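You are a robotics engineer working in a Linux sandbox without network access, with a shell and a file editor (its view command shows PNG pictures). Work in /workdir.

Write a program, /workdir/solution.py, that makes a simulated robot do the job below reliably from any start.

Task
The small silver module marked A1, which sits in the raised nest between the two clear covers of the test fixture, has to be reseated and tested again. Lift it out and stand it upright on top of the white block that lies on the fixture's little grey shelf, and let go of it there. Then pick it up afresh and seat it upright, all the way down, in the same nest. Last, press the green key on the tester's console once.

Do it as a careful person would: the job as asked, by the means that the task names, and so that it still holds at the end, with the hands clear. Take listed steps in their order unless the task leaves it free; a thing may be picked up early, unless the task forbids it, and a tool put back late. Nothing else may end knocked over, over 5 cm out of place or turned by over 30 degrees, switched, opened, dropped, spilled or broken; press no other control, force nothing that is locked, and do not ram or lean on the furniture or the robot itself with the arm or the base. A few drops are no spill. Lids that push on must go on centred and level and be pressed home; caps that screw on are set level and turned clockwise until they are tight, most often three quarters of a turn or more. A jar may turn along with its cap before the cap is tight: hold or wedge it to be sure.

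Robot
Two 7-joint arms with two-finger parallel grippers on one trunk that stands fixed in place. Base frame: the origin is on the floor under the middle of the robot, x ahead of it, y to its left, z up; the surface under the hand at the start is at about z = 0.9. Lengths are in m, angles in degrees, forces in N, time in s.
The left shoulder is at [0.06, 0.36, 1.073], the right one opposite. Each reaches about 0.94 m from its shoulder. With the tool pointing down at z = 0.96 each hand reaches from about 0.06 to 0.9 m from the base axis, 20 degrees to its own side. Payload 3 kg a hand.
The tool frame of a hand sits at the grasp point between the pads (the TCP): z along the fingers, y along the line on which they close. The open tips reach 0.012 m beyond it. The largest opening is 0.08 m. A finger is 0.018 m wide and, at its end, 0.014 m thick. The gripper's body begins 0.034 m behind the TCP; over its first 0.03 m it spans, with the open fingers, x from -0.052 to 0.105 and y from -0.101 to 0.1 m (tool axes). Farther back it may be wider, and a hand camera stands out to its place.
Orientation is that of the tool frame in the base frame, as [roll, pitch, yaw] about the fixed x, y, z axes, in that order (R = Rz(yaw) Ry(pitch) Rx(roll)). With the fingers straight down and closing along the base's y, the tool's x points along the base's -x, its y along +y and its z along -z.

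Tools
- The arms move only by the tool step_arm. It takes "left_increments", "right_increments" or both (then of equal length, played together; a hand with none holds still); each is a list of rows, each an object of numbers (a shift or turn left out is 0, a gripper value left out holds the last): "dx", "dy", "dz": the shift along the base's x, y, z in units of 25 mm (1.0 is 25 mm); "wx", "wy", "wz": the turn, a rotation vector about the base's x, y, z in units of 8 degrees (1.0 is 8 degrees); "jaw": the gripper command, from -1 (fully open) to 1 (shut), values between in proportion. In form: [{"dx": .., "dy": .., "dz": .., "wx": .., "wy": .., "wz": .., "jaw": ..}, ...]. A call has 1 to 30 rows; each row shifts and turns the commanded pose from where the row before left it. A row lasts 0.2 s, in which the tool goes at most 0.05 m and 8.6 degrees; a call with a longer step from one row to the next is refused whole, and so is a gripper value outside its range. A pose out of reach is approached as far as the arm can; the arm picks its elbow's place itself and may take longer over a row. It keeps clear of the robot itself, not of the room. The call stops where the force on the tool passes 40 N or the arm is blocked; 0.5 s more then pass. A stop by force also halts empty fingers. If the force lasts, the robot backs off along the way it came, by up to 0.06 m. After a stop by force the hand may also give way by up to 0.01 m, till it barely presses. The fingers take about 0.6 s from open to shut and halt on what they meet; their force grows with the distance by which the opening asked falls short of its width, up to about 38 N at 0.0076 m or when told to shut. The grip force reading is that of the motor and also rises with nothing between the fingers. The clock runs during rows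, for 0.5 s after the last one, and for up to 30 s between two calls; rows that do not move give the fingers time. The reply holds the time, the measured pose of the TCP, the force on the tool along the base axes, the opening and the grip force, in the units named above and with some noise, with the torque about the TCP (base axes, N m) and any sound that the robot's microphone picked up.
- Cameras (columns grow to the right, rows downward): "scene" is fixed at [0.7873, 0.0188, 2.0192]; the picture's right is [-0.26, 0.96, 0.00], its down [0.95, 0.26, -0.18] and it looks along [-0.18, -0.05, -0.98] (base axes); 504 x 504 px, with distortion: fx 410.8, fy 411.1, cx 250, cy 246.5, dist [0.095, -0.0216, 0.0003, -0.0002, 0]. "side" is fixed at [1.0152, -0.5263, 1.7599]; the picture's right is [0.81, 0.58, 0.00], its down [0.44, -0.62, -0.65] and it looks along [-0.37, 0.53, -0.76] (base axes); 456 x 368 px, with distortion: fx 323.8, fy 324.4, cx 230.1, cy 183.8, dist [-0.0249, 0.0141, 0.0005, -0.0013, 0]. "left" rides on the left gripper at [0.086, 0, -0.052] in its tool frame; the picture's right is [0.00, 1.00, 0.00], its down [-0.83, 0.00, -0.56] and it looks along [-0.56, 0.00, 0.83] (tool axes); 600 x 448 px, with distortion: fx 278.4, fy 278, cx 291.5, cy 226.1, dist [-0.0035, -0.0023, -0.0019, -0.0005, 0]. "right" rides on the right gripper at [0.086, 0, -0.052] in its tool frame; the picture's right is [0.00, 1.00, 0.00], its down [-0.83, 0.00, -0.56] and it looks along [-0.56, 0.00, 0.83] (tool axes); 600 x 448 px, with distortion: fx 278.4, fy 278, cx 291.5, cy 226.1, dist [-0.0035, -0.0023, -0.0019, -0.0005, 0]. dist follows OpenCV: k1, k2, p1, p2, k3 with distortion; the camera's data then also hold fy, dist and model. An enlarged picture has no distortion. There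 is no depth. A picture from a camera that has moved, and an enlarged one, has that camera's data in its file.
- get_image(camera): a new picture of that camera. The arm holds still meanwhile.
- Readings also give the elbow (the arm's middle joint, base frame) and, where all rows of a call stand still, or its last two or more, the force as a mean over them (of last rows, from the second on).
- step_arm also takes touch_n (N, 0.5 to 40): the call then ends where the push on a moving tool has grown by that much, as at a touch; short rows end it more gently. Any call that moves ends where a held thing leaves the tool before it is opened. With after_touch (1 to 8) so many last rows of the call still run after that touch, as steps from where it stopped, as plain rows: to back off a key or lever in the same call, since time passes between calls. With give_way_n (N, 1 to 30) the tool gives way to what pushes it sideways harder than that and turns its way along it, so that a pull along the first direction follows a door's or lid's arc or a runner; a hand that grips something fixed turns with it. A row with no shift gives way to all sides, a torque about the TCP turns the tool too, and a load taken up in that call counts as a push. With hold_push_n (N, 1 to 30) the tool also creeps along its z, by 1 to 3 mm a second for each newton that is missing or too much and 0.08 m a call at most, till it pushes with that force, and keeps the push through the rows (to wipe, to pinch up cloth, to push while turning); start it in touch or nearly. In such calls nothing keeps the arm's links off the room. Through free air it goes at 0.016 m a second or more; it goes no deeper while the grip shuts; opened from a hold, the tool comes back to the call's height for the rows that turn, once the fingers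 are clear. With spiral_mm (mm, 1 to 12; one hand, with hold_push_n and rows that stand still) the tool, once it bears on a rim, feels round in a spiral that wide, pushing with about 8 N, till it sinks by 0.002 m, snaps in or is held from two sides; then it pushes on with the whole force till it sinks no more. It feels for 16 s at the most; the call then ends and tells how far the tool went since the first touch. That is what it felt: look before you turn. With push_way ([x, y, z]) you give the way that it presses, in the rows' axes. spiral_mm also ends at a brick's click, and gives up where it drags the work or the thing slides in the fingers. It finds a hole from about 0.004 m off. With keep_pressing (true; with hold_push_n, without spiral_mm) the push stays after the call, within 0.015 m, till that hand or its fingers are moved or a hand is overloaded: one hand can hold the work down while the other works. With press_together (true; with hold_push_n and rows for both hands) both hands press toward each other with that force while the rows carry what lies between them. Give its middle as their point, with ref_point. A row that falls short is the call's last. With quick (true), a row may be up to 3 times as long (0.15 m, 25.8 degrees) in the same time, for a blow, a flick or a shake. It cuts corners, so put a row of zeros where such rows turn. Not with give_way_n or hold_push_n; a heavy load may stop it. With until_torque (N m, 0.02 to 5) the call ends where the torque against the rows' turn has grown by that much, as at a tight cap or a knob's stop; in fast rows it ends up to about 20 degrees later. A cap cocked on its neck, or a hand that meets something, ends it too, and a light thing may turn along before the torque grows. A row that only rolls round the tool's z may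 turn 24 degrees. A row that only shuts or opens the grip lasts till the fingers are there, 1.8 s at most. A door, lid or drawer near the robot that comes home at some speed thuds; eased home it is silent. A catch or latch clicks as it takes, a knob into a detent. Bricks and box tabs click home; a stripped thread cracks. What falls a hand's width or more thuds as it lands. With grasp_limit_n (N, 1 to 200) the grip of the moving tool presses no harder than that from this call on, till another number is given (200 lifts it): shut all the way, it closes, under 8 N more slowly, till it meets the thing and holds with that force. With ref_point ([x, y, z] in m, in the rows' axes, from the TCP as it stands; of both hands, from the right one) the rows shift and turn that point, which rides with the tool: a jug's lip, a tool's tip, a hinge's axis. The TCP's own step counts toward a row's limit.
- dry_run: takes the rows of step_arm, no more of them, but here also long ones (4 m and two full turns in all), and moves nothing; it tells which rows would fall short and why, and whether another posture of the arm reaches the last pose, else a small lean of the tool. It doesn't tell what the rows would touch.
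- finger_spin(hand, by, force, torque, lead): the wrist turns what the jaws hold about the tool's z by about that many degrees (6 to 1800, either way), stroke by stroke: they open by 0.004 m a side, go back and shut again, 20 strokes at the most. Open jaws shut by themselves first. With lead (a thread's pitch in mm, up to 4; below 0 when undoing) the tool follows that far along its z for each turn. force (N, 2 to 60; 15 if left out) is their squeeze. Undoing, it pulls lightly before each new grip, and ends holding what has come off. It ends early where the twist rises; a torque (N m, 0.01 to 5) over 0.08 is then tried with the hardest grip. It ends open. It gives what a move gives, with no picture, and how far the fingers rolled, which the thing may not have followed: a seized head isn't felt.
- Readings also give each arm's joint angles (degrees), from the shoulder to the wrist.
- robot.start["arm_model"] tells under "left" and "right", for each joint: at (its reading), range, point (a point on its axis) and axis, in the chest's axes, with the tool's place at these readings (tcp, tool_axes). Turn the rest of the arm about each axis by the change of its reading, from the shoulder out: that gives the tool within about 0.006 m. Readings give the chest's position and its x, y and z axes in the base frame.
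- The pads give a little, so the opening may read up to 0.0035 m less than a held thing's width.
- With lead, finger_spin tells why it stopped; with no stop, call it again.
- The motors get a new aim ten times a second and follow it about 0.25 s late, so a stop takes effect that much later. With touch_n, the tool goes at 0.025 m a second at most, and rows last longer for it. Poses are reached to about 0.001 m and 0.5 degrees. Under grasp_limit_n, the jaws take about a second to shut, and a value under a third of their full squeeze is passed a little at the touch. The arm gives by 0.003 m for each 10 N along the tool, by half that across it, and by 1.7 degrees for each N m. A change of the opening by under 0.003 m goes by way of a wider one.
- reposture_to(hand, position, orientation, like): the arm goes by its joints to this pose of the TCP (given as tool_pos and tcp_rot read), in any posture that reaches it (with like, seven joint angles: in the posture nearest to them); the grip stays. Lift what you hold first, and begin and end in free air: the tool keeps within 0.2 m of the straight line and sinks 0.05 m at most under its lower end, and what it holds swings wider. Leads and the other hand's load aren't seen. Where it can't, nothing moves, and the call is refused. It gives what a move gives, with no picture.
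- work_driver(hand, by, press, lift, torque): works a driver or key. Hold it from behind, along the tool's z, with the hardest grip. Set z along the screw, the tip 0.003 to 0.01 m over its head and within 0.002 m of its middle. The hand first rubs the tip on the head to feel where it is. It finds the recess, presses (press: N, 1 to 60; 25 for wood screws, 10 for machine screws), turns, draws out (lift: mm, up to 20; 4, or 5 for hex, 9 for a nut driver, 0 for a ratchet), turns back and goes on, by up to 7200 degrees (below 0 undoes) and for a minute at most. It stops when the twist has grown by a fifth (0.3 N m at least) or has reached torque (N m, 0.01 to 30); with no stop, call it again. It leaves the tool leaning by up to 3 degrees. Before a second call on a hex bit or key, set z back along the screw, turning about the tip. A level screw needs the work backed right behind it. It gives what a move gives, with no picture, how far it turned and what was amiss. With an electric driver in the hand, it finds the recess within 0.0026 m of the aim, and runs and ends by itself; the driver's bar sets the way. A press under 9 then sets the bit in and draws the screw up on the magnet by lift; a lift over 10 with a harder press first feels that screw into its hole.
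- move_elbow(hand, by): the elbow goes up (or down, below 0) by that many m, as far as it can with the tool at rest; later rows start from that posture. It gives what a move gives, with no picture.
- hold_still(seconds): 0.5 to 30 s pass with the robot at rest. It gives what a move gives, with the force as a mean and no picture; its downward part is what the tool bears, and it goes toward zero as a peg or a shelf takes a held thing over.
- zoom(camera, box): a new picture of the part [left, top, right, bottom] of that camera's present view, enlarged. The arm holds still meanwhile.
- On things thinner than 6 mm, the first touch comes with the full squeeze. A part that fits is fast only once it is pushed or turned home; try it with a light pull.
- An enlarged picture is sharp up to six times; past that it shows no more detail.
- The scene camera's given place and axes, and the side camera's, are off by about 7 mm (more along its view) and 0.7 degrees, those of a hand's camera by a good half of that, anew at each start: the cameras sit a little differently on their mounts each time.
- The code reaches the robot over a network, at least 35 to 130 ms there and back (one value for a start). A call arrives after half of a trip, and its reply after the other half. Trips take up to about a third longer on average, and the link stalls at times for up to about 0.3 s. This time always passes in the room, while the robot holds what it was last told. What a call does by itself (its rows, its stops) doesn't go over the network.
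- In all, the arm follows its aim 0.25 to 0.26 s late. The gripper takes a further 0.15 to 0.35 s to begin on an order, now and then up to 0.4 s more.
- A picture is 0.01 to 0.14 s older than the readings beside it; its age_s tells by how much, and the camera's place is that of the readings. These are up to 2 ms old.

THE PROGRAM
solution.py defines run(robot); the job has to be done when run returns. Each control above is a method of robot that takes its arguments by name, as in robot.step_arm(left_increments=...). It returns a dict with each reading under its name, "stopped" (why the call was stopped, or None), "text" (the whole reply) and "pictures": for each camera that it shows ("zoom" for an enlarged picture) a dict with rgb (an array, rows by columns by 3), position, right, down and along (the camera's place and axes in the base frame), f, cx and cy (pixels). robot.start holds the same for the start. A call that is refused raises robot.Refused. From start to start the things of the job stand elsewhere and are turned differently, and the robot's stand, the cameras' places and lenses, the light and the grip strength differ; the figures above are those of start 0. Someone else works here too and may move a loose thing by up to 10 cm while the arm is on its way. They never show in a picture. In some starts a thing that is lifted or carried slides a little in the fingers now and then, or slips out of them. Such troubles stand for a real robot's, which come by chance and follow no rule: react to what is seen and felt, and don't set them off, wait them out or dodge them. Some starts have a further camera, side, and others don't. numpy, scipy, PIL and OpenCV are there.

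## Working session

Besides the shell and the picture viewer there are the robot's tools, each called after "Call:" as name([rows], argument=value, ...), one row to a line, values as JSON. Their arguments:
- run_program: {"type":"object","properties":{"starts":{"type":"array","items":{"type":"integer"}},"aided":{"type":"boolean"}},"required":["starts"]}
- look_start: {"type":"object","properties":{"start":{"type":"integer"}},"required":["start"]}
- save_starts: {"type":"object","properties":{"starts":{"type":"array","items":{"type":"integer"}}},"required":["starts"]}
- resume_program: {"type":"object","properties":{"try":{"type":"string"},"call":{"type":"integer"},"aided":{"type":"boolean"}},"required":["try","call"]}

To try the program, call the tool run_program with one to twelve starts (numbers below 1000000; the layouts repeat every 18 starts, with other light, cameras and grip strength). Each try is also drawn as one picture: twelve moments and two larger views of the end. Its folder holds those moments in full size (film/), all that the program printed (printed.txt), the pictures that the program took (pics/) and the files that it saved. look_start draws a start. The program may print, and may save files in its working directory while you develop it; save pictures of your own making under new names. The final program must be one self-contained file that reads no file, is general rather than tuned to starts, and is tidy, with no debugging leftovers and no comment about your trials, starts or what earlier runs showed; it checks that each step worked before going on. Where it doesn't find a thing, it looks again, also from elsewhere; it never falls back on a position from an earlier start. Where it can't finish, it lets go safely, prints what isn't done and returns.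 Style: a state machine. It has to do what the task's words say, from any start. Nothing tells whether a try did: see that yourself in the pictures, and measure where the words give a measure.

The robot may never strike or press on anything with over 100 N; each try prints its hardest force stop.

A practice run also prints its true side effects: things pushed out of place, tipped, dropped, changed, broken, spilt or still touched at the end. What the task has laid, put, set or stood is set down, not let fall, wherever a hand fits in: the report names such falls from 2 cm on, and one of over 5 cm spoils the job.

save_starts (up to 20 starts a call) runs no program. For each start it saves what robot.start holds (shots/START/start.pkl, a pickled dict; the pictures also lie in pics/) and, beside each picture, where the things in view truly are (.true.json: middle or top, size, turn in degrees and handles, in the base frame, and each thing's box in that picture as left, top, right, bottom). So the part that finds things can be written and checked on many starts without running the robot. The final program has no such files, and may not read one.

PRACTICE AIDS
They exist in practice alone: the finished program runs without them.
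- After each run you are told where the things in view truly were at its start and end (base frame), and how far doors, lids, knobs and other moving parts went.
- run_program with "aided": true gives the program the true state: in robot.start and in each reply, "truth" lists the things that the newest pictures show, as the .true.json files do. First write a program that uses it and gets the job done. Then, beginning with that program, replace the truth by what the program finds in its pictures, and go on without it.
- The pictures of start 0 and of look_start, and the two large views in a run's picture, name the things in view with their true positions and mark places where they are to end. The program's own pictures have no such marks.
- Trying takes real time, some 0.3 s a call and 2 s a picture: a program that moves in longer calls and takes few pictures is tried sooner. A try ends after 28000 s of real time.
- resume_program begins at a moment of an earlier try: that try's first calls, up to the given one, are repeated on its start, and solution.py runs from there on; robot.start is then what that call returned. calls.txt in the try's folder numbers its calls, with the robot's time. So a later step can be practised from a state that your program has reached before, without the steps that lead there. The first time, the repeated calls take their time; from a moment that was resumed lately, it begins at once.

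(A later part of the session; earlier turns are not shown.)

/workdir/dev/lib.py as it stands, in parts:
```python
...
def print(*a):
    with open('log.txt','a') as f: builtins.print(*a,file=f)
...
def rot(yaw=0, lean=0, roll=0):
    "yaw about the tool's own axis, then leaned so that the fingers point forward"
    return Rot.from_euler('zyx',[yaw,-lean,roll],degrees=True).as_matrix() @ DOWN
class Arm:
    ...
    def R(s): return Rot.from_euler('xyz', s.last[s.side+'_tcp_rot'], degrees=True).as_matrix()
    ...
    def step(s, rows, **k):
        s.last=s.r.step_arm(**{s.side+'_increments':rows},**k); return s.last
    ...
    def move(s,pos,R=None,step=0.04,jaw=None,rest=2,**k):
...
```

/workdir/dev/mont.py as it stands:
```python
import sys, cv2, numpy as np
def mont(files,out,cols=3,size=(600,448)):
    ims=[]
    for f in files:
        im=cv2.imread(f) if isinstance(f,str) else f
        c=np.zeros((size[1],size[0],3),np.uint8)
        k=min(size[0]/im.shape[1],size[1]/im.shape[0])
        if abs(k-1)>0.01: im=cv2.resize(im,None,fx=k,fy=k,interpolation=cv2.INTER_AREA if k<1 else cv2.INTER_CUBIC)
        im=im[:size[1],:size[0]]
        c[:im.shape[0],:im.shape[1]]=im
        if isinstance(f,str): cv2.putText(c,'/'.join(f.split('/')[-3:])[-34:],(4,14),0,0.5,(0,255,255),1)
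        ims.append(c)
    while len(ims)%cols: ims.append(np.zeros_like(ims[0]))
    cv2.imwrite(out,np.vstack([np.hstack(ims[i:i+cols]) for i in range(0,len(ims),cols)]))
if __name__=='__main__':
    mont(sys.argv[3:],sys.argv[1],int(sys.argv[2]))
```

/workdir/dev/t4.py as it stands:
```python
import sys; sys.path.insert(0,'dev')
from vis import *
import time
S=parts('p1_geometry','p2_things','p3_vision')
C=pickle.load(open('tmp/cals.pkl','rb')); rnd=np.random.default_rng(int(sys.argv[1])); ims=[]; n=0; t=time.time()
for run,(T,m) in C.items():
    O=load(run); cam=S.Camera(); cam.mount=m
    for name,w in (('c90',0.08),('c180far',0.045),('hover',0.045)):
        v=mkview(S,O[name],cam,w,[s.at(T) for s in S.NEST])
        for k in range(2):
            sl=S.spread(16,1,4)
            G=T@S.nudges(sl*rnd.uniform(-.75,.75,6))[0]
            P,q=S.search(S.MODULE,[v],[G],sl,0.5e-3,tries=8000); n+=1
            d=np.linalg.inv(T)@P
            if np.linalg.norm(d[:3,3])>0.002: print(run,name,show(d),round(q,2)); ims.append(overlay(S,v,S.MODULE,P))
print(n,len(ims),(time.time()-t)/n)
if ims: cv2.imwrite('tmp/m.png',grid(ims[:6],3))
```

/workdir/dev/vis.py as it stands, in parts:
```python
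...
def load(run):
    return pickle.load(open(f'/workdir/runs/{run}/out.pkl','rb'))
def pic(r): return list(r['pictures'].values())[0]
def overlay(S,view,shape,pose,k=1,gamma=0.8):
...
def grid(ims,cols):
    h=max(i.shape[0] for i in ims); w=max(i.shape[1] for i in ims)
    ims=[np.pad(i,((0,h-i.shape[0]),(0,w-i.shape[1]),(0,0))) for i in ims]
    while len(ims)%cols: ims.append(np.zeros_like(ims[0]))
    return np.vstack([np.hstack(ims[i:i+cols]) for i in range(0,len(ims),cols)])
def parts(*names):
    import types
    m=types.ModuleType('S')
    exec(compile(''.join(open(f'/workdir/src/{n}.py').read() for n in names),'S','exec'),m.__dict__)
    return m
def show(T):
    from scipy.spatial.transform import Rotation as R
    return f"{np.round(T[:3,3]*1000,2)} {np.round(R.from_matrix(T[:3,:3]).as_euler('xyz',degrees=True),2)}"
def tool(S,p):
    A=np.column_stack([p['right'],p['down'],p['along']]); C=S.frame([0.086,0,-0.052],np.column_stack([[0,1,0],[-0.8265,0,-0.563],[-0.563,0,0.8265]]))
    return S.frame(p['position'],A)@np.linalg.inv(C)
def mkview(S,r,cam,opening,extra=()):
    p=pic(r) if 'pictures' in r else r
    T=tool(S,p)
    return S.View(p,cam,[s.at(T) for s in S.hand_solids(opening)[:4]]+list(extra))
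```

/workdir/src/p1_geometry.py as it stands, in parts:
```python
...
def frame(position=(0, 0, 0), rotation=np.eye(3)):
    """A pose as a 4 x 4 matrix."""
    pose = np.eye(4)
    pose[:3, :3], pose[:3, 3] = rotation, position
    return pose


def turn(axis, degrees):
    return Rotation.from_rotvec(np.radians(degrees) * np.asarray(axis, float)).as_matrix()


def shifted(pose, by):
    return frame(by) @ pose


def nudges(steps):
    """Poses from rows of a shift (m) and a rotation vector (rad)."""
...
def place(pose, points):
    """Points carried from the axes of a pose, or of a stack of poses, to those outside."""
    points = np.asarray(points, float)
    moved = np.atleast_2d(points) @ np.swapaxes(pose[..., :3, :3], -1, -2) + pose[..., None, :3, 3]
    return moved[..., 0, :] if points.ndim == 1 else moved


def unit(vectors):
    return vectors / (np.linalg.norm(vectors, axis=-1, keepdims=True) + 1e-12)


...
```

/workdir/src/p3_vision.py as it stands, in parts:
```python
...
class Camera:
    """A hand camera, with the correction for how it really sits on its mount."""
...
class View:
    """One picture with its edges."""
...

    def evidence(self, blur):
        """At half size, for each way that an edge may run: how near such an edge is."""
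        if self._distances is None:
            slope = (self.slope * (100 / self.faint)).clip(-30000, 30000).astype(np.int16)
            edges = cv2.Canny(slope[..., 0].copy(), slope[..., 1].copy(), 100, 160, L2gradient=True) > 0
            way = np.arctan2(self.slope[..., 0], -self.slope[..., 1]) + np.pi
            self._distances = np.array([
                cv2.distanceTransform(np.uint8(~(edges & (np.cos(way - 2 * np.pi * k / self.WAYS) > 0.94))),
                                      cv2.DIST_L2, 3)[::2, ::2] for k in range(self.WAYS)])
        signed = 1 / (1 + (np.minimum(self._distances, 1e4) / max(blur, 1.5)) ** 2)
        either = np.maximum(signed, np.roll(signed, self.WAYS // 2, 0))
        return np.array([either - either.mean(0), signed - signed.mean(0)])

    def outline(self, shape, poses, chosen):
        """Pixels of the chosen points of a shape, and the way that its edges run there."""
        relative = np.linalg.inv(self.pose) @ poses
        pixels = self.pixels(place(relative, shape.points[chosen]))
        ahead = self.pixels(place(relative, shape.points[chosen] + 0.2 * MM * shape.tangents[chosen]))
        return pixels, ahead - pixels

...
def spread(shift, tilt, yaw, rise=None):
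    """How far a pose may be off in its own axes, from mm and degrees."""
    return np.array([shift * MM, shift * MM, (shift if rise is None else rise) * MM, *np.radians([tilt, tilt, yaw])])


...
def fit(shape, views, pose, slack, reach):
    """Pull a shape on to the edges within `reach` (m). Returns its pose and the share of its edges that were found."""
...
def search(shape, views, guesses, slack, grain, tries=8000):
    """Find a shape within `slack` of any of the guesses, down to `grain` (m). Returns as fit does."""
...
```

View /workdir/tmp/m.png

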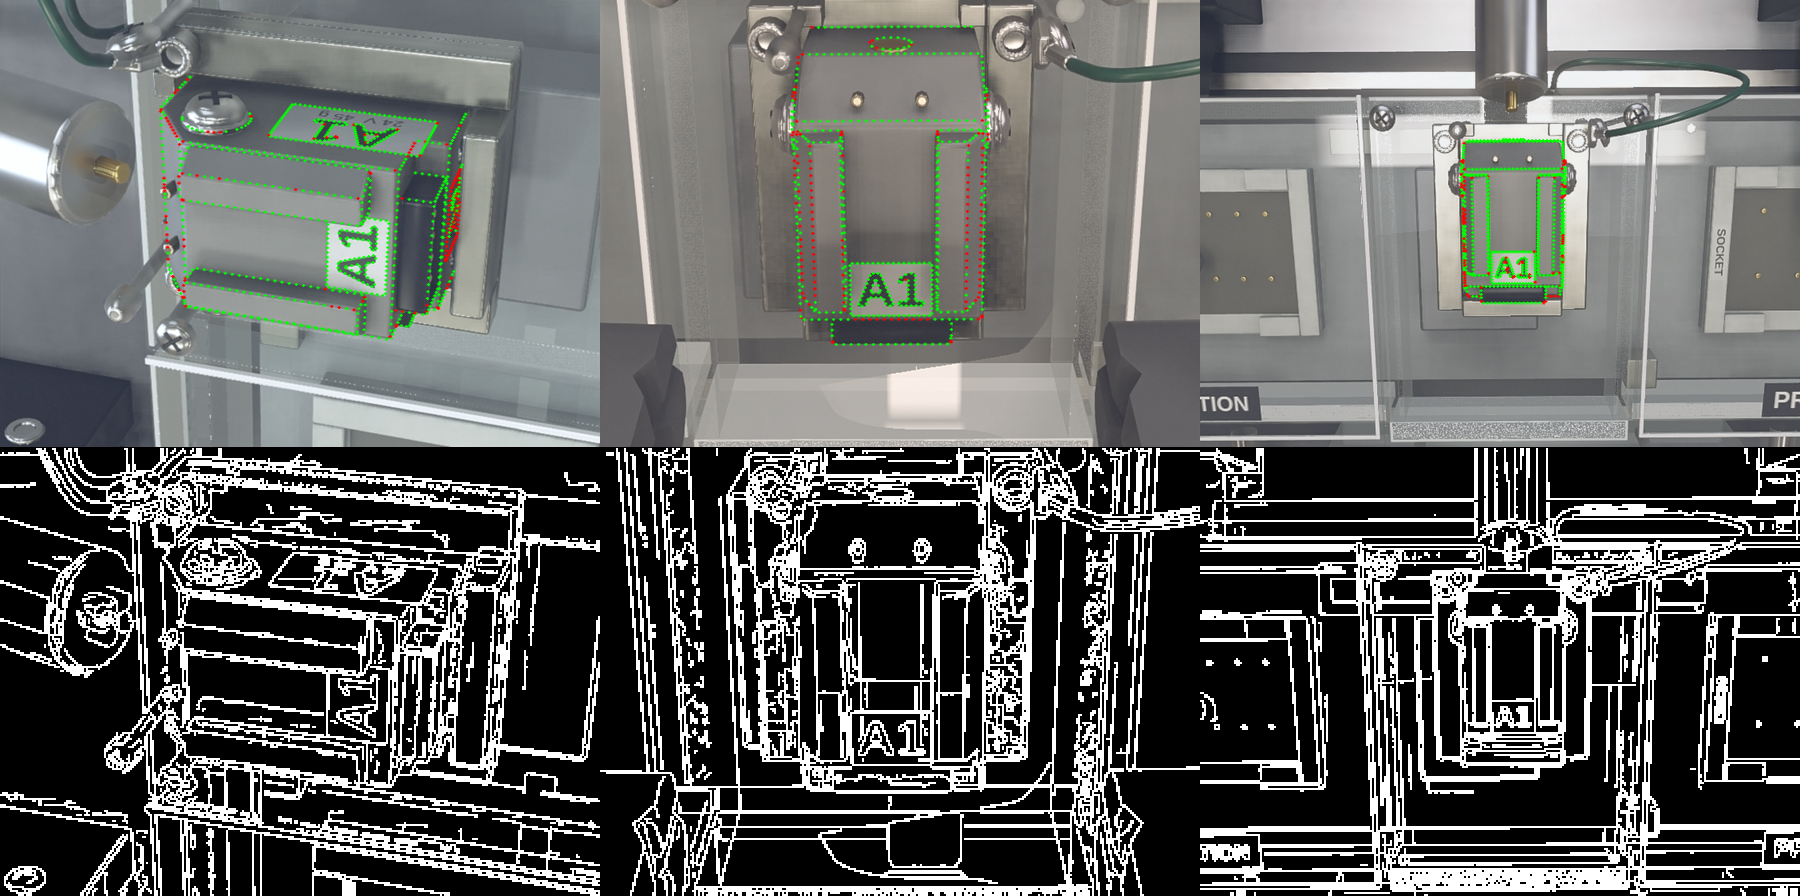

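```bash
cd /workdir && python3 - <<'E'
s=open('src/p3_vision.py').read()
a=s.index('    def evidence('); b=s.index('    def outline(')
s=s[:a]+'''    def evidence(self, blur):
        """At half size, for each way that an edge may run: how near such an edge is, the more if it is strong."""
        if self._distances is None:
            slope = (self.slope * (100 / self.faint)).clip(-30000, 30000).astype(np.int16)
            way = np.arctan2(self.slope[..., 0], -self.slope[..., 1]) + np.pi
            runs = [np.cos(way - 2 * np.pi * k / self.WAYS) > 0.94 for k in range(self.WAYS)]
            edges = [cv2.Canny(slope[..., 0].copy(), slope[..., 1].copy(), low, 1.6 * low, L2gradient=True) > 0
                     for low in (100, 350)]
            self._distances = np.array([[cv2.distanceTransform(np.uint8(~(edge & run)), cv2.DIST_L2, 3)[::2, ::2]
                                         for run in runs] for edge in edges]).clip(0, 1e4)
        signed = (1 / (1 + (self._distances / np.float32(max(blur, 1.5))) ** 2)).mean(0)
        either = np.maximum(signed, np.roll(signed, self.WAYS // 2, 0))
        return np.array([either - either.mean(0), signed - signed.mean(0)])

'''+s[b:]
s+='''

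def read_letters(view, scale):
    """Each "A1" in a view, as the affine map from the letters' own mm to pixels; `scale` is roughly in px/m."""
    to_canvas = np.array([[4, 0, 21], [0, -4, 13], [0, 0, 1.0]])
    drawn = [cv2.fillPoly(np.zeros((216, 344), np.float32), [np.int32(np.rint(np.array(o) * [32, -32] + [171.5, 107.5]))
                                                             for o in outlines], 1) for outlines in (LETTERS[:2], LETTERS)]
    drawn = [cv2.resize(canvas, (43, 27), interpolation=cv2.INTER_AREA) for canvas in drawn]
    template = -cv2.GaussianBlur(drawn[1], (0, 0), 0.8)
    spots = np.mgrid[:27, :43][::-1].reshape(2, -1).T
    turns = [turn(Z, degrees)[:2, :2] for degrees in range(0, 360, 8)]
    trials = []  # canvas to a blob's own axes, with the blob as the A alone or as both letters
    for canvas in drawn:
        middle = np.average(spots, 0, canvas.ravel())
        whiten = np.linalg.inv(np.linalg.cholesky(np.cov(spots.T, aweights=canvas.ravel())))
        trials += [turned @ np.column_stack([whiten, -whiten @ middle]) for turned in turns]
    trials = np.array(trials)
    sparse = trials @ np.column_stack([spots, np.ones(len(spots))])[::3].T
    wanted = unit(template.ravel()[::3] - template.ravel()[::3].mean())

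    grey, side = cv2.GaussianBlur(view.grey, (0, 0), 0.7), int(1.6 * MM * scale) * 2 + 1
    disc = cv2.getStructuringElement(cv2.MORPH_ELLIPSE, (side, side))
    depth = cv2.morphologyEx(grey, cv2.MORPH_BLACKHAT, disc)
    _, blobs, boxes, _ = cv2.connectedComponentsWithStats(np.uint8(depth > np.maximum(cv2.dilate(depth, disc) / 2, 0.1)))
    found = []
    for index, (left, top, width, height, area) in enumerate(boxes):
        if not max(20, 2 * (MM * scale) ** 2) < area < 80 * (MM * scale) ** 2:
            continue
        pixels = np.argwhere(blobs[top:top + height, left:left + width] == index)[:, ::-1] + [left, top]
        middle, root = pixels.mean(0), np.linalg.cholesky(np.cov(pixels.T) + 0.1 * np.eye(2))
        if np.linalg.cond(root) > 5:
            continue
        where = (root @ sparse + middle[:, None]).astype(np.float32)
        patches = cv2.remap(grey, where[:, 0], where[:, 1], cv2.INTER_LINEAR, borderMode=cv2.BORDER_REPLICATE)
        likeness = unit(patches - patches.mean(1, keepdims=True)) @ wanted
        if likeness.max() < 0.5:
            continue
        warp = np.float32(root @ trials[likeness.argmax()] + np.column_stack([np.zeros((2, 2)), middle]))
        try:
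            likeness, warp = cv2.findTransformECC(template, grey, warp, cv2.MOTION_AFFINE, (3, 40, 1e-4), None, 1)
        except cv2.error:
            continue
        if likeness > 0.85 and np.linalg.det(warp[:, :2]) > 0:
            found.append((likeness, warp @ to_canvas))
    return [warp for _, warp in sorted(found, key=lambda entry: -entry[0])]
'''
open('src/p3_vision.py','w').write(s)
E
cat > dev/t6.py <<'E'
import sys; sys.path.insert(0,'dev')
from vis import *
import time
S=parts('p1_geometry','p2_things','p3_vision')
t=time.time(); n=0; ims=[]
for run in ['003_start0','009_start0','006_start5','007_start1','007_start8','007_start17','007_start23','007_start24']:
    O=load(run); line=[]
    for name,r in O.items():
        p=pic(r)
        if 'dist' in p or name.startswith('key') or name=='bottom': continue
        v=S.View(p,S.Camera()); sc=p['f']/0.14
        if len(sys.argv)>1:
            k=float(sys.argv[1])*1000/sc; q=dict(p); q['rgb']=np.clip(cv2.GaussianBlur(cv2.resize(p['rgb'],None,fx=k,fy=k,interpolation=cv2.INTER_AREA),(0,0),0.8)+np.random.normal(0,2,(1,)*3)+np.random.normal(0,2,cv2.resize(p['rgb'],None,fx=k,fy=k).shape),0,255).astype(np.uint8); v=S.View(q,S.Camera()); sc*=k
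        W=S.read_letters(v,sc); n+=1
        line.append(f'{name}:{len(W)}')
    print(run,' '.join(line))
print((time.time()-t)/n)
E
python3 dev/t6.py; python3 dev/t6.py 3.5; python3 dev/t4.py 0 | awk '$NF<0.75'
```

```text
003_start0 az:1 bz:1 cz:1 dz:2 ez:1 e_side:0 fz:1 f_side:0 gz:2 hz:1 iz:1
009_start0 top:1 a180:1 l180:1 a135:2 a90:2 l90:1 a45:3 a0:2 l0:2 a-45:3 a-90:1 l-90:1
006_start5 c90:2 c180far:1 c180lean:1 hover:1 open:1 shut:1 lift:1 overblock:1 stood:1 shut2:1 overnest:1 seated:1 end:1
007_start1 c90:2 c180far:1 c180lean:1 hover:1 open:1 shut:1 lift:1 overblock:1 stood:1 shut2:1 overnest:0 seated:0 end:0
007_start8 c90:2 c180far:1 c180lean:1 hover:1 open:1 shut:1 lift:1 overblock:0 stood:0 shut2:1 overnest:1 seated:1 end:1
007_start17 c90:2 c180far:1 c180lean:1 hover:1 open:1 shut:1 lift:1 overblock:1 stood:1 shut2:1 overnest:1 seated:1 end:1
007_start23 c90:2 c180far:1 c180lean:1 hover:1 open:1 shut:1 lift:1 overblock:0 stood:0
007_start24 c90:2 c180far:1 c180lean:1 hover:1 open:1 shut:1 lift:1 overblock:1 stood:1 shut2:1 overnest:1 seated:1 end:1
0.0816492395302684
003_start0 az:1 bz:1 cz:1 dz:1 ez:1 e_side:0 fz:1 f_side:0 gz:1 hz:1 iz:1
009_start0 top:1 a180:1 l180:0 a135:0 a90:1 l90:1 a45:1 a0:2 l0:1 a-45:1 a-90:1 l-90:1
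006_start5 c90:1 c180far:1 c180lean:1 hover:1 open:1 shut:1 lift:1 overblock:1 stood:1 shut2:1 overnest:1 seated:1 end:1
007_start1 c90:1 c180far:1 c180lean:1 hover:1 open:1 shut:1 lift:1 overblock:1 stood:1 shut2:1 overnest:0 seated:0 end:0
007_start8 c90:0 c180far:1 c180lean:1 hover:1 open:1 shut:1 lift:1 overblock:0 stood:0 shut2:1 overnest:1 seated:1 end:1
007_start17 c90:1 c180far:1 c180lean:1 hover:1 open:1 shut:1 lift:1 overblock:1 stood:1 shut2:1 overnest:1 seated:1 end:1
007_start23 c90:0 c180far:1 c180lean:1 hover:1 open:1 shut:1 lift:1 overblock:0 stood:0
007_start24 c90:1 c180far:1 c180lean:1 hover:1 open:1 shut:1 lift:1 overblock:1 stood:1 shut2:1 overnest:1 seated:1 end:1
0.05806947737624965
006_start0 c180far [ 0.17  0.44 10.  ] [ 0.07  1.08 -0.36] 0.67
007_start2 c180far [ 0.2  -0.22  7.19] [-0.4  -1.11  0.35] 0.72
007_start7 hover [-0.6   5.46 -2.38] [-1.2  -0.22  0.99] 0.45
```

```bash
cd /workdir && cat >> src/p3_vision.py <<'E'


def poses_from_letters(view, warp):
    """The module's poses that would show these letters: two for each of its labels."""
    corners = np.array([[-4, -2], [4, -2], [4, 2], [-4, 2.0]])
    flat = (corners @ warp[:, :2].T + warp[:, 2] - view.centre) / view.f
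    poses = []
    for middle, right, up, scale, _ in LABELS:
        label = frame(np.array(middle) * MM, np.column_stack([right, up, np.cross(right, up)]))
        points = np.column_stack([corners * scale * MM, np.zeros(4)])
        _, turns, shifts, _ = cv2.solvePnPGeneric(points, flat, np.eye(3), None, flags=cv2.SOLVEPNP_IPPE)
        poses += [(view.pose @ nudges(np.vstack([shift, turned]).ravel())[0] @ np.linalg.inv(label), label[:3, 3])
                  for turned, shift in zip(turns, shifts)]
    return poses


def find_module(view, spot, guess=None):
    """The module's pose from its letters in a view that looks at `spot`, and the share of its edges found there."""
    trials = [] if guess is None else [guess]
    for warp in read_letters(view, view.scale(spot))[:2]:
        for pose, label in poses_from_letters(view, warp):
            trials.append(pose)
            if guess is not None and np.trace(guess[:3, :3].T @ pose[:3, :3]) > 2.6:
                trials.append(shifted(guess, place(pose, label) - place(guess, label)))
    results = [fit(MODULE, [view], pose, spread(8, 15, 15), 2 * MM) for pose in trials]
    results.sort(key=lambda result: -result[1])
    results = [fit(MODULE, [view], pose, spread(8, 15, 15), 1.5 * MM) for pose, _ in results[:4]]
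    return max(results, key=lambda result: result[1], default=(None, 0.0))
E
cat > dev/t7.py <<'E'
import sys; sys.path.insert(0,'dev')
from vis import *
import time
from scipy.spatial.transform import Rotation as R
S=parts('p1_geometry','p2_things','p3_vision')
C=pickle.load(open('tmp/cals.pkl','rb')); ims=[]; n=0; t=time.time()
jobs=[(run,name,w,T,m,True) for run,(T,m) in C.items() for name,w in (('c90',0.08),('c180far',0.045),('c180lean',0.045),('hover',0.045),('open',0.045),('shut',0.0243))]
T9,m9=pickle.load(open('tmp/m3.pkl','rb'))
jobs+=[('009_start0',name,0.08,T9,m9,False) for name in ['top','l180','l90','l0','l-90','a180','a135','a90','a45','a0','a-45','a-90']]
E={}
for run,name,w,T,m,nest in jobs:
    O=load(run); cam=S.Camera(); cam.mount=m
    v=mkview(S,O[name],cam,w,[s.at(T) for s in S.NEST] if nest else [])
    P,q=S.find_module(v,T[:3,3],S.shifted(T,[0.005,-0.006,0.004]) if sys.argv[1]=='1' else None); n+=1
    d=np.linalg.inv(T)@P if P is not None else np.eye(4)
    e=np.r_[d[:3,3]*1000,R.from_matrix(d[:3,:3]).as_rotvec(degrees=True),q]
    E.setdefault(name if nest else 'blk',[]).append(e)
    if np.linalg.norm(e[:3])>4 or np.linalg.norm(e[3:6])>4 or q<0.7: print(run,name,np.round(e,2))
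for k,e in E.items(): print(k,np.round(np.median(e,0),2),np.round(np.std(e,0),2))
print(n,(time.time()-t)/n)
E
python3 dev/t7.py 0; python3 dev/t7.py 1
```

```text
007_start2 c180far [-1.58  0.63  3.52  1.6   5.09  0.17  0.86]
007_start11 c180far [ 0.12 -0.53  4.98 -1.13  1.22 -0.29  0.82]
c90 [ 0.12  0.11 -0.33 -0.05  0.02 -0.2   0.79] [0.08 0.13 0.29 0.2  0.16 0.04 0.01]
c180far [0.07 0.77 2.52 1.82 0.51 0.03 0.81] [0.46 1.12 0.92 2.72 1.27 0.17 0.04]
c180lean [ 0.04 -0.23  0.87 -0.44  0.28 -0.03  0.82] [0.15 0.51 0.5  1.07 0.42 0.12 0.03]
hover [ 0.02 -0.1   0.07 -0.1   0.02 -0.01  0.76] [0.17 0.17 0.36 0.38 0.5  0.07 0.03]
open [-0.29 -0.07 -0.26 -0.14  0.24  0.04  0.77] [0.18 0.12 0.26 0.28 0.25 0.1  0.02]
shut [-0.01  0.47 -0.09 -0.08  0.24 -0.01  0.79] [0.3  0.63 0.29 0.35 0.23 0.28 0.02]
blk [ 0.02  0.11 -0.04  0.22 -0.01 -0.04  0.86] [0.12 0.13 0.18 0.22 0.31 0.11 0.04]
84 0.7276024080458141
007_start2 c180far [-1.58  0.63  3.52  1.6   5.09  0.17  0.86]
007_start11 c180far [ 0.12 -0.53  4.98 -1.13  1.22 -0.29  0.82]
c90 [ 0.12  0.12 -0.38 -0.08  0.03 -0.2   0.79] [0.09 0.13 0.28 0.19 0.17 0.04 0.02]
c180far [0.07 0.77 2.5  1.82 0.5  0.03 0.81] [0.46 1.03 0.92 2.51 1.27 0.17 0.04]
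c180lean [ 0.04 -0.12  0.93 -0.29  0.31 -0.04  0.82] [0.15 0.52 0.51 1.07 0.41 0.12 0.03]
hover [ 0.02 -0.1   0.06 -0.1   0.03 -0.    0.76] [0.17 0.16 0.36 0.38 0.5  0.07 0.03]
open [-0.29 -0.07 -0.26 -0.14  0.24  0.04  0.77] [0.18 0.12 0.26 0.28 0.25 0.1  0.02]
shut [-0.    0.47 -0.09 -0.08  0.24 -0.01  0.79] [0.3  0.63 0.29 0.35 0.24 0.28 0.02]
blk [ 0.02  0.11 -0.04  0.23 -0.01 -0.04  0.86] [0.12 0.13 0.18 0.22 0.31 0.11 0.04]
84 0.66301220087778
```

```bash
cd /workdir && python3 - <<'E'
s=open('src/p3_vision.py').read()
a=s.index('def poses_from_letters(')
s=s[:a]+'''def poses_from_letters(view, warp):
    """The module's poses that would show these letters: two for each of its labels."""
    corners = np.array([[-4, -2], [4, -2], [4, 2], [-4, 2.0]])
    flat = (corners @ warp[:, :2].T + warp[:, 2] - view.centre) / view.f
    poses = []
    for middle, right, up, scale, _ in LABELS:
        label = frame(np.array(middle) * MM, np.column_stack([right, up, np.cross(right, up)]))
        points = np.column_stack([corners * scale * MM, np.zeros(4)])
        _, turns, shifts, _ = cv2.solvePnPGeneric(points, flat, np.eye(3), None, flags=cv2.SOLVEPNP_IPPE)
        poses += [view.pose @ nudges(np.vstack([shift, turned]).ravel())[0] @ np.linalg.inv(label)
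                  for turned, shift in zip(turns, shifts)]
    return poses


def find_module(view, spot, guess=None):
    """The module's pose in a view that looks at `spot`, from its letters or from a close guess; else None."""
    trials = [pose for warp in read_letters(view, view.scale(spot))[:2] for pose in poses_from_letters(view, warp)]
    trials += [] if guess is None else [guess]
    results = sorted((fit(MODULE, [view], pose, spread(8, 15, 15), 2 * MM) for pose in trials), key=lambda r: -r[1])
    results = [fit(MODULE, [view], pose, spread(8, 15, 15), 1.5 * MM) for pose, _ in results[:3]]
    pose, share = max(results, key=lambda result: result[1], default=(None, 0))
    return pose if share > 0.65 else None
'''
open('src/p3_vision.py','w').write(s)
E
cat > dev/t8.py <<'E'
import sys; sys.path.insert(0,'dev')
from vis import *
import time
S=parts('p1_geometry','p2_things','p3_vision')
C=pickle.load(open('tmp/cals.pkl','rb')); ims=[]
for run,(T,m) in C.items():
    O=load(run); cam=S.Camera(); cam.mount=m
    for name,w in (('block',0.0243),('stoodwide',0.045)):
        if name not in O: continue
        r=O[name]; b=[t for t in r['truth'] if t['name']=='white setting block']
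        v=mkview(S,r,cam,w); t=time.time()
        P=S.find_module(v,tool(S,pic(r))[:3,3])
        G=[T@S.frame(S.SHELF_MIDDLE*[1,1,0]+[0,0,0.025],S.turn(S.Z,y)) for y in range(0,180,30)]
        B,q=S.search(S.BLOCK,[v],G,S.spread(55,0.5,16,2),0.7e-3)
        print(run,name,show(B),round(q,2),b and (b[0]['centre'],b[0]['yaw']),round(time.time()-t,1),P is not None)
        ims.append(overlay(S,v,S.BLOCK,B)[:330,100:500])
cv2.imwrite('tmp/m.png',grid(ims[:12],4))
E
python3 dev/t8.py
```

```text
006_start0 block [ 649.2  -178.95  970.73] [ 0.71  0.33 90.27] 0.98 ([0.649, -0.179, 0.964], 90.0) 2.8 True
006_start0 stoodwide [ 649.6  -179.45  971.37] [ 4.000e-01 -6.000e-02  9.008e+01] 0.79 ([0.649, -0.179, 0.964], 90.0) 2.9 True
006_start5 block [ 698.38 -170.7   971.46] [ 0.48 -0.38  2.99] 0.87 ([0.698, -0.171, 0.964], 3.0) 2.8 True
006_start5 stoodwide [ 697.88 -170.69  972.77] [-0.09  0.39  2.77] 0.95 ([0.698, -0.171, 0.964], 3.0) 3.0 True
007_start1 block [ 649.08 -179.07  972.38] [ 0.45  0.2  90.23] 0.98 ([0.649, -0.179, 0.964], 90.0) 2.7 True
007_start1 stoodwide [ 648.48 -179.13  971.9 ] [ 0.34 -0.33 90.24] 0.88 ([0.649, -0.179, 0.964], 90.0) 2.6 False
007_start2 block [ 649.85 -178.87  972.66] [ 4.00e-02 -4.90e-01  9.03e+01] 1.0 ([0.649, -0.18, 0.964], 90.0) 3.0 True
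007_start2 stoodwide [ 648.72 -179.03  972.61] [-0.35  0.12 90.36] 0.91 ([0.649, -0.18, 0.964], 90.0) 3.1 True
007_start3 block [ 648.65 -179.55  972.15] [-4.000e-02 -1.300e-01  9.032e+01] 0.88 ([0.649, -0.18, 0.964], 90.0) 2.9 True
007_start3 stoodwide [ 648.3  -179.56  971.71] [ 0.59 -0.24 90.53] 0.82 ([0.649, -0.18, 0.964], 90.0) 2.9 True
007_start4 block [ 649.27 -178.79  971.44] [7.100e-01 9.000e-02 9.046e+01] 0.98 ([0.649, -0.179, 0.964], 90.0) 2.8 True
007_start4 stoodwide [ 648.8  -178.93  970.74] [ 0.21 -0.19 90.45] 0.87 ([0.649, -0.179, 0.964], 90.0) 3.0 True
007_start7 block [ 649.76 -192.85  972.63] [ 0.29 -0.42 76.76] 0.99 ([0.65, -0.193, 0.964], 77.0) 2.6 True
007_start7 stoodwide [ 649.74 -192.52  972.72] [-0.28  0.39 77.19] 0.79 ([0.65, -0.193, 0.964], 77.0) 2.8 True
007_start8 block [ 656.8  -212.05  971.65] [-2.200e-01  6.000e-02  8.924e+01] 0.64 ([0.649, -0.18, 0.964], 90.0) 2.9 True
007_start8 stoodwide [ 650.34 -184.55  970.44] [ 0.65  0.39 89.84] 0.96 ([0.65, -0.185, 0.964], 90.0) 1.9 False
007_start11 block [ 698.75 -179.21  971.98] [ 0.75  0.49 90.17] 0.99 ([0.699, -0.179, 0.964], 90.0) 2.2 True
007_start11 stoodwide [ 698.76 -179.69  972.08] [ 0.23 -0.14 90.1 ] 0.89 ([0.699, -0.179, 0.964], 90.0) 2.1 True
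007_start17 block [ 645.3  -150.65  971.75] [ 3.900e-01 -7.000e-02  9.157e+01] 0.86 ([0.645, -0.151, 0.964], 92.0) 2.1 True
007_start17 stoodwide [ 645.62 -150.6   972.19] [-3.000e-02  2.000e-02  9.159e+01] 0.81 ([0.645, -0.151, 0.964], 92.0) 2.1 True
007_start23 block [ 697.67 -170.33  972.13] [0.49 0.26 2.76] 0.96 ([0.698, -0.171, 0.964], 3.0) 2.1 False
007_start23 stoodwide [ 697.94 -169.97  972.02] [ 0.45 -0.31  2.9 ] 0.88 ([0.698, -0.171, 0.964], 3.0) 2.5 False
007_start24 block [ 649.64 -179.7   972.2 ] [ 0.87  0.19 90.1 ] 0.99 ([0.649, -0.18, 0.964], 90.0) 2.1 True
007_start24 stoodwide [ 649.35 -179.55  971.83] [ 0.78  0.55 90.13] 0.86 ([0.649, -0.18, 0.964], 90.0) 2.1 True
```

View /workdir/tmp/m.png

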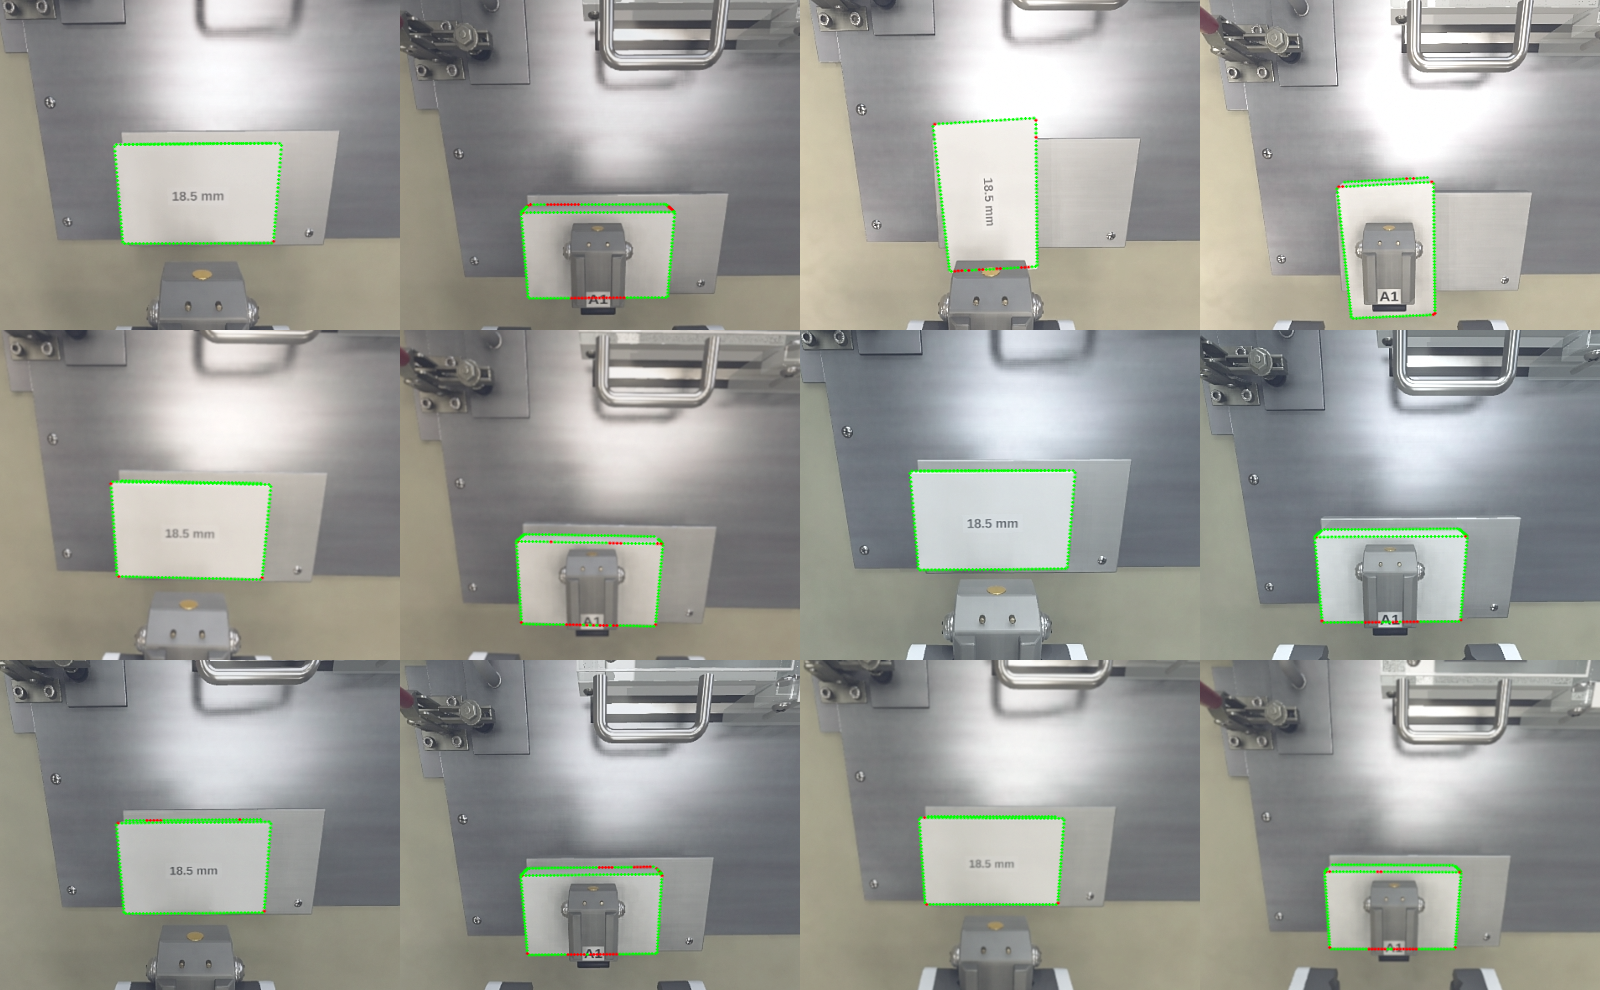

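```bash
cd /workdir && python3 dev/mont.py tmp/m.png 3 runs/007_start8/v_block.png runs/007_start8/v_{key0,keynear}.png shots/{0,9,16}/pics/000_left.png
```

```text
(no output)
```

View /workdir/tmp/m.png

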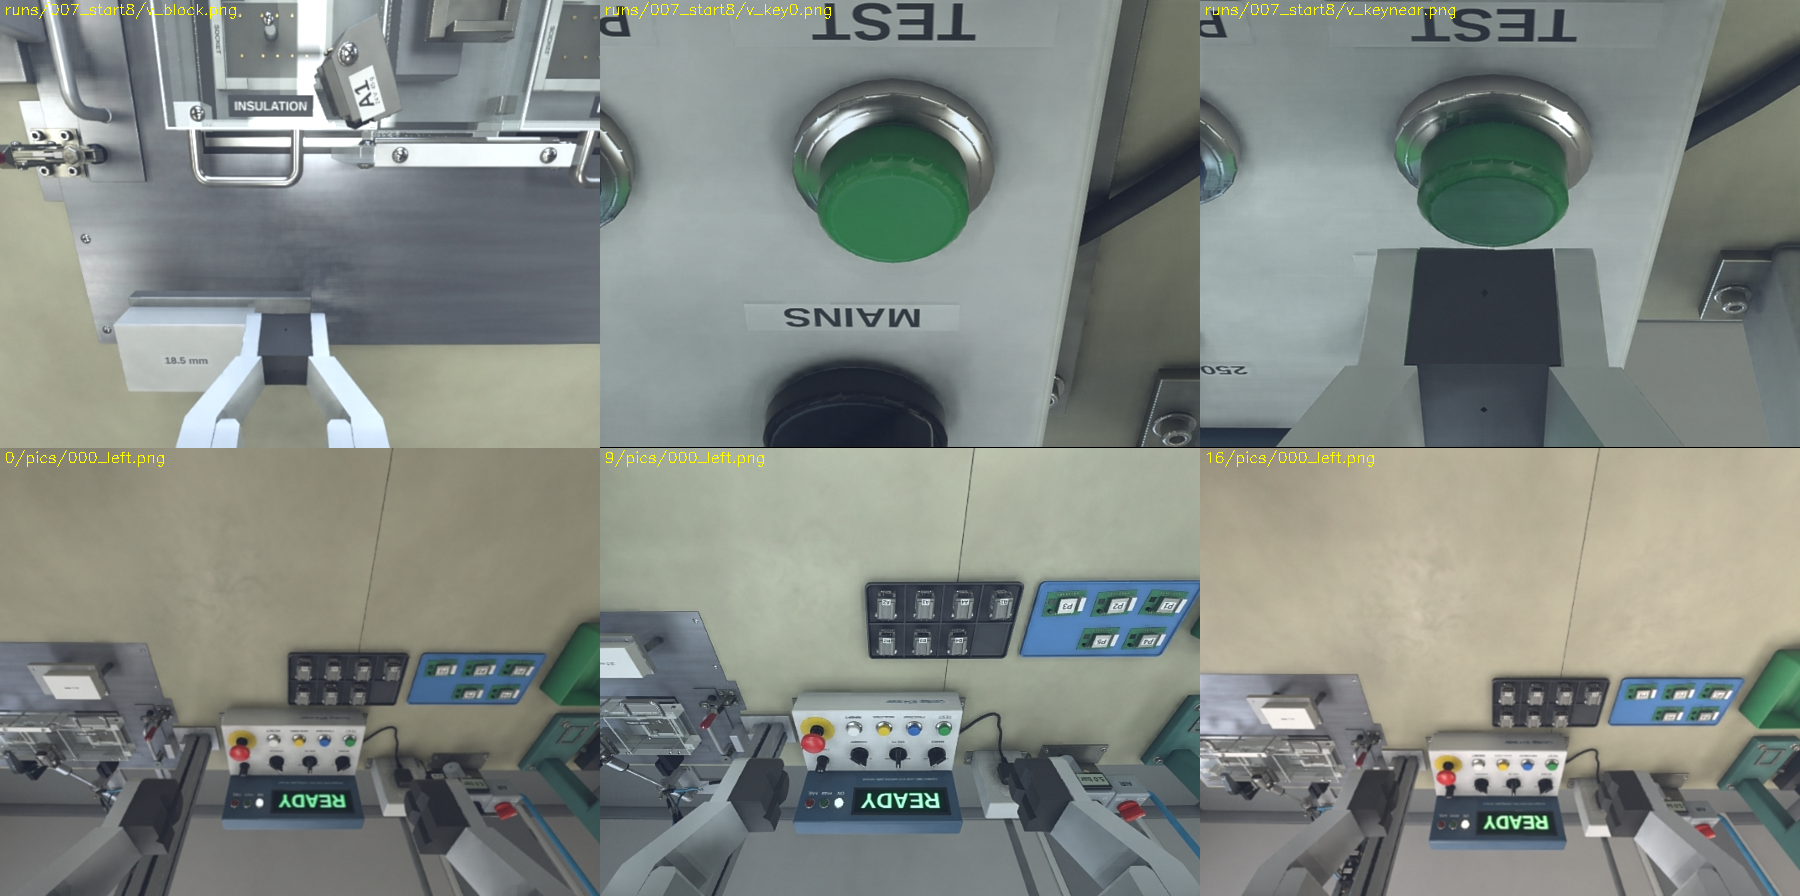

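```bash
cd /workdir && cat > dev/e7.py <<'E'
def run(robot):
    import builtins
    R=Arm(robot,'right'); L=Arm(robot,'left')
    def dr(rows):
        r=robot.dry_run(right_increments=rows); builtins.print({k:v for k,v in r.items()})
    dr([dict(dx=8,dz=-6),dict(wz=10),dict(wz=10)])
    dr([dict(dx=8,dz=-6),dict(dx=14),dict(dx=-10)])
    dr([dict(dx=8,dz=-6),dict(wz=-10),dict(wz=-10)])
    dr([dict(dx=8,dz=-12),dict(wy=7),dict(dz=-1)])
    K=np.array([0.792,0.315,0.968])
    L.move(K+[-0.05,0,0.15],rot(0,10),jaw=1)
    L.move(K+[0,0,0.035],rot(0,10))
    r=L.step([{}]*16,hold_push_n=7,push_way=[0,0,-1]); builtins.print([l for l in r['text'].split('\n') if not l.startswith(('right_','chest'))], list(r))
    L.cp=L.pos
    r=L.move(L.cp+[0,0,0.06],None); builtins.print([l for l in r['text'].split('\n') if not l.startswith(('right_','chest'))])
E
cat dev/lib.py dev/e7.py > solution.py
```

```text
(no output)
```

Call:
run_program(starts=[0])

```text
start 0: the program ran to its end; ended at 10 s after 8 calls; force stops 0; side effects: none; picture: runs/010_start0/film.png
truly, at the start (base frame, m): small silver module middle [0.848, -0.329, 0.96], turned 90.0 degrees; white setting block middle [0.649, -0.179, 0.964], turned 90.0 degrees; green test key middle [0.792, 0.315, 0.963], slid to -0.0 (shut 0.0, open 0.004); small silver module middle [0.647, 0.218, 0.918], turned 87.0 degrees; small silver module middle [0.647, 0.273, 0.918], turned 89.0 degrees
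truly, at the end (base frame, m): small silver module middle [0.847, -0.329, 0.96], turned 90.0 degrees; white setting block middle [0.649, -0.179, 0.964], turned 90.0 degrees; green test key middle [0.792, 0.315, 0.963], slid to -0.0 (shut 0.0, open 0.004); blue program key middle [0.792, 0.263, 0.963], slid to -0.0 (shut 0.0, open 0.004); main switch middle [0.858, 0.308, 0.965], turned to 90.0 degrees (shut 0.0, open 90.0); test voltage dial middle [0.858, 0.236, 0.965], turned to 45.0 degrees (shut 0.0, open 90.0); yellow insulation key middle [0.792, 0.211, 0.963], slid to -0.0 (shut 0.0, open 0.004); small silver module middle [0.707, 0.328, 0.918], turned 92.0 degrees; small silver module middle [0.707, 0.273, 0.918], turned 90.0 degrees; tester console cord middle [0.851, 0.414, 0.909]; white reset key middle [0.792, 0.159, 0.963], slid to -0.0 (shut 0.0, open 0.004); small silver module middle [0.707, 0.218, 0.918], turned 88.0 degrees; black module tray middle [0.677, 0.3, 0.906], turned 90.0 degrees; firmware dial middle [0.858, 0.164, 0.965], turned to 0.0 degrees (shut 0.0, open 90.0); tester console plug middle [0.912, 0.45, 0.97], turned -90.0 degrees; small silver module middle [0.647, 0.328, 0.918], turned 91.0 degrees
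truly, parts that move: green test key slides from 0 (shut) to 4 (open) mm: -0 at the start, -0 to 4 on the way, -0 at the end; blue program key slides from 0 (shut) to 4 (open) mm: -0 at the start, -0 to -0 on the way, -0 at the end; yellow insulation key slides from 0 (shut) to 4 (open) mm: -0 at the start, -0 to -0 on the way, -0 at the end; main switch turns from 0 (shut) to 90 (open) degrees: 90 at the start, 90 to 90 on the way, 90 at the end; test voltage dial turns from 0 (shut) to 90 (open) degrees: 45 at the start, 45 to 45 on the way, 45 at the end; white reset key slides from 0 (shut) to 4 (open) mm: -0 at the start, -0 to -0 on the way, -0 at the end; firmware dial turns from 0 (shut) to 90 (open) degrees: 0 at the start, 0 to 0 on the way, 0 at the end
t: row 2, 3 (row 2: the arm is stretched; short by 0.21 m and 0.0 degrees; another posture of the arm reaches the last pose)', 'right hand would fall short': 'row 2, 3 (row 2: the arm is stretched; short by 0.21 m and 0.0 degrees; another posture of the arm reaches the last pose)', 'pictures': {}}
{'stopped': None, 'text': 'right hand would fall short: row 3 (row 3: joint 7 at its end (1 is at the shoulder); short by 0.001 m and 18.0 degrees; another posture of the arm reaches the last pose)', 'right hand would fall short': 'row 3 (row 3: joint 7 at its end (1 is at the shoulder); short by 0.001 m and 18.0 degrees; another posture of the arm reaches the last pose)', 'pictures': {}}
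{'stopped': None, 'text': 'right hand would fall short: row 2, 3 (row 2: the arm is stretched; short by 0.001 m and 6.0 degrees; no clear posture reaches the last pose from here; it does with the tool turned by [12.0, -21.0, -18.0] degrees about the base axes)', 'right hand would fall short': 'row 2, 3 (row 2: the arm is stretched; short by 0.001 m and 6.0 degrees; no clear posture reaches the last pose from here; it does with the tool turned by [12.0, -21.0, -18.0] degrees about the base axes)', 'pictures': {}}
['t: 8.7', 'left_tool_pos: [0.7936, 0.314, 0.9769]', 'left_tcp_rot: [-179.9, 10.0, 179.9]', 'left_force: [-1.5, -0.7, 6.3]', 'left_mean force: [-0.89, 0.11, 2.92]', 'left_torque: [0.02, 0.06, 0.01]', 'left_opening: 0.0', 'left_grasp_force: 29.5', 'left_joint angles: [4.2, 33.0, -0.6, 88.2, -0.3, 48.9, 3.8]', 'left_elbow: [0.3015, 0.343, 1.2935]', "left joints allow a turn about the tool's z of: [230.0, -130.0]", 'heard: click'] ['stopped', 'text', 't', 'left_tool_pos', 'left_tcp_rot', 'left_force', 'left_mean force', 'left_torque', 'left_opening', 'left_grasp_force', 'left_joint angles', 'left_elbow', 'right_tool_pos', 'right_tcp_rot', 'right_force', 'right_mean force', 'right_torque', 'right_opening', 'right_grasp_force', 'right_joint angles', 'right_elbow', "left joints allow a turn about the tool's z of", 'chest position', 'chest axes', 'heard', 'pictures']
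['t: 10.0', 'left_tool_pos: [0.7934, 0.3149, 1.0328]', 'left_tcp_rot: [-179.9, 9.9, 179.9]', 'left_force: [0.7, 0.2, -0.3]', 'left_mean force: [-0.17, 0.26, 0.42]', 'left_torque: [-0.01, 0.01, 0.01]', 'left_opening: 0.0', 'left_grasp_force: 29.9', 'left_joint angles: [4.1, 29.9, -0.6, 84.7, -0.3, 55.5, 3.7]', 'left_elbow: [0.2866, 0.3458, 1.3069]', "left joints allow a turn about the tool's z of: [230.0, -120.0]"]
```

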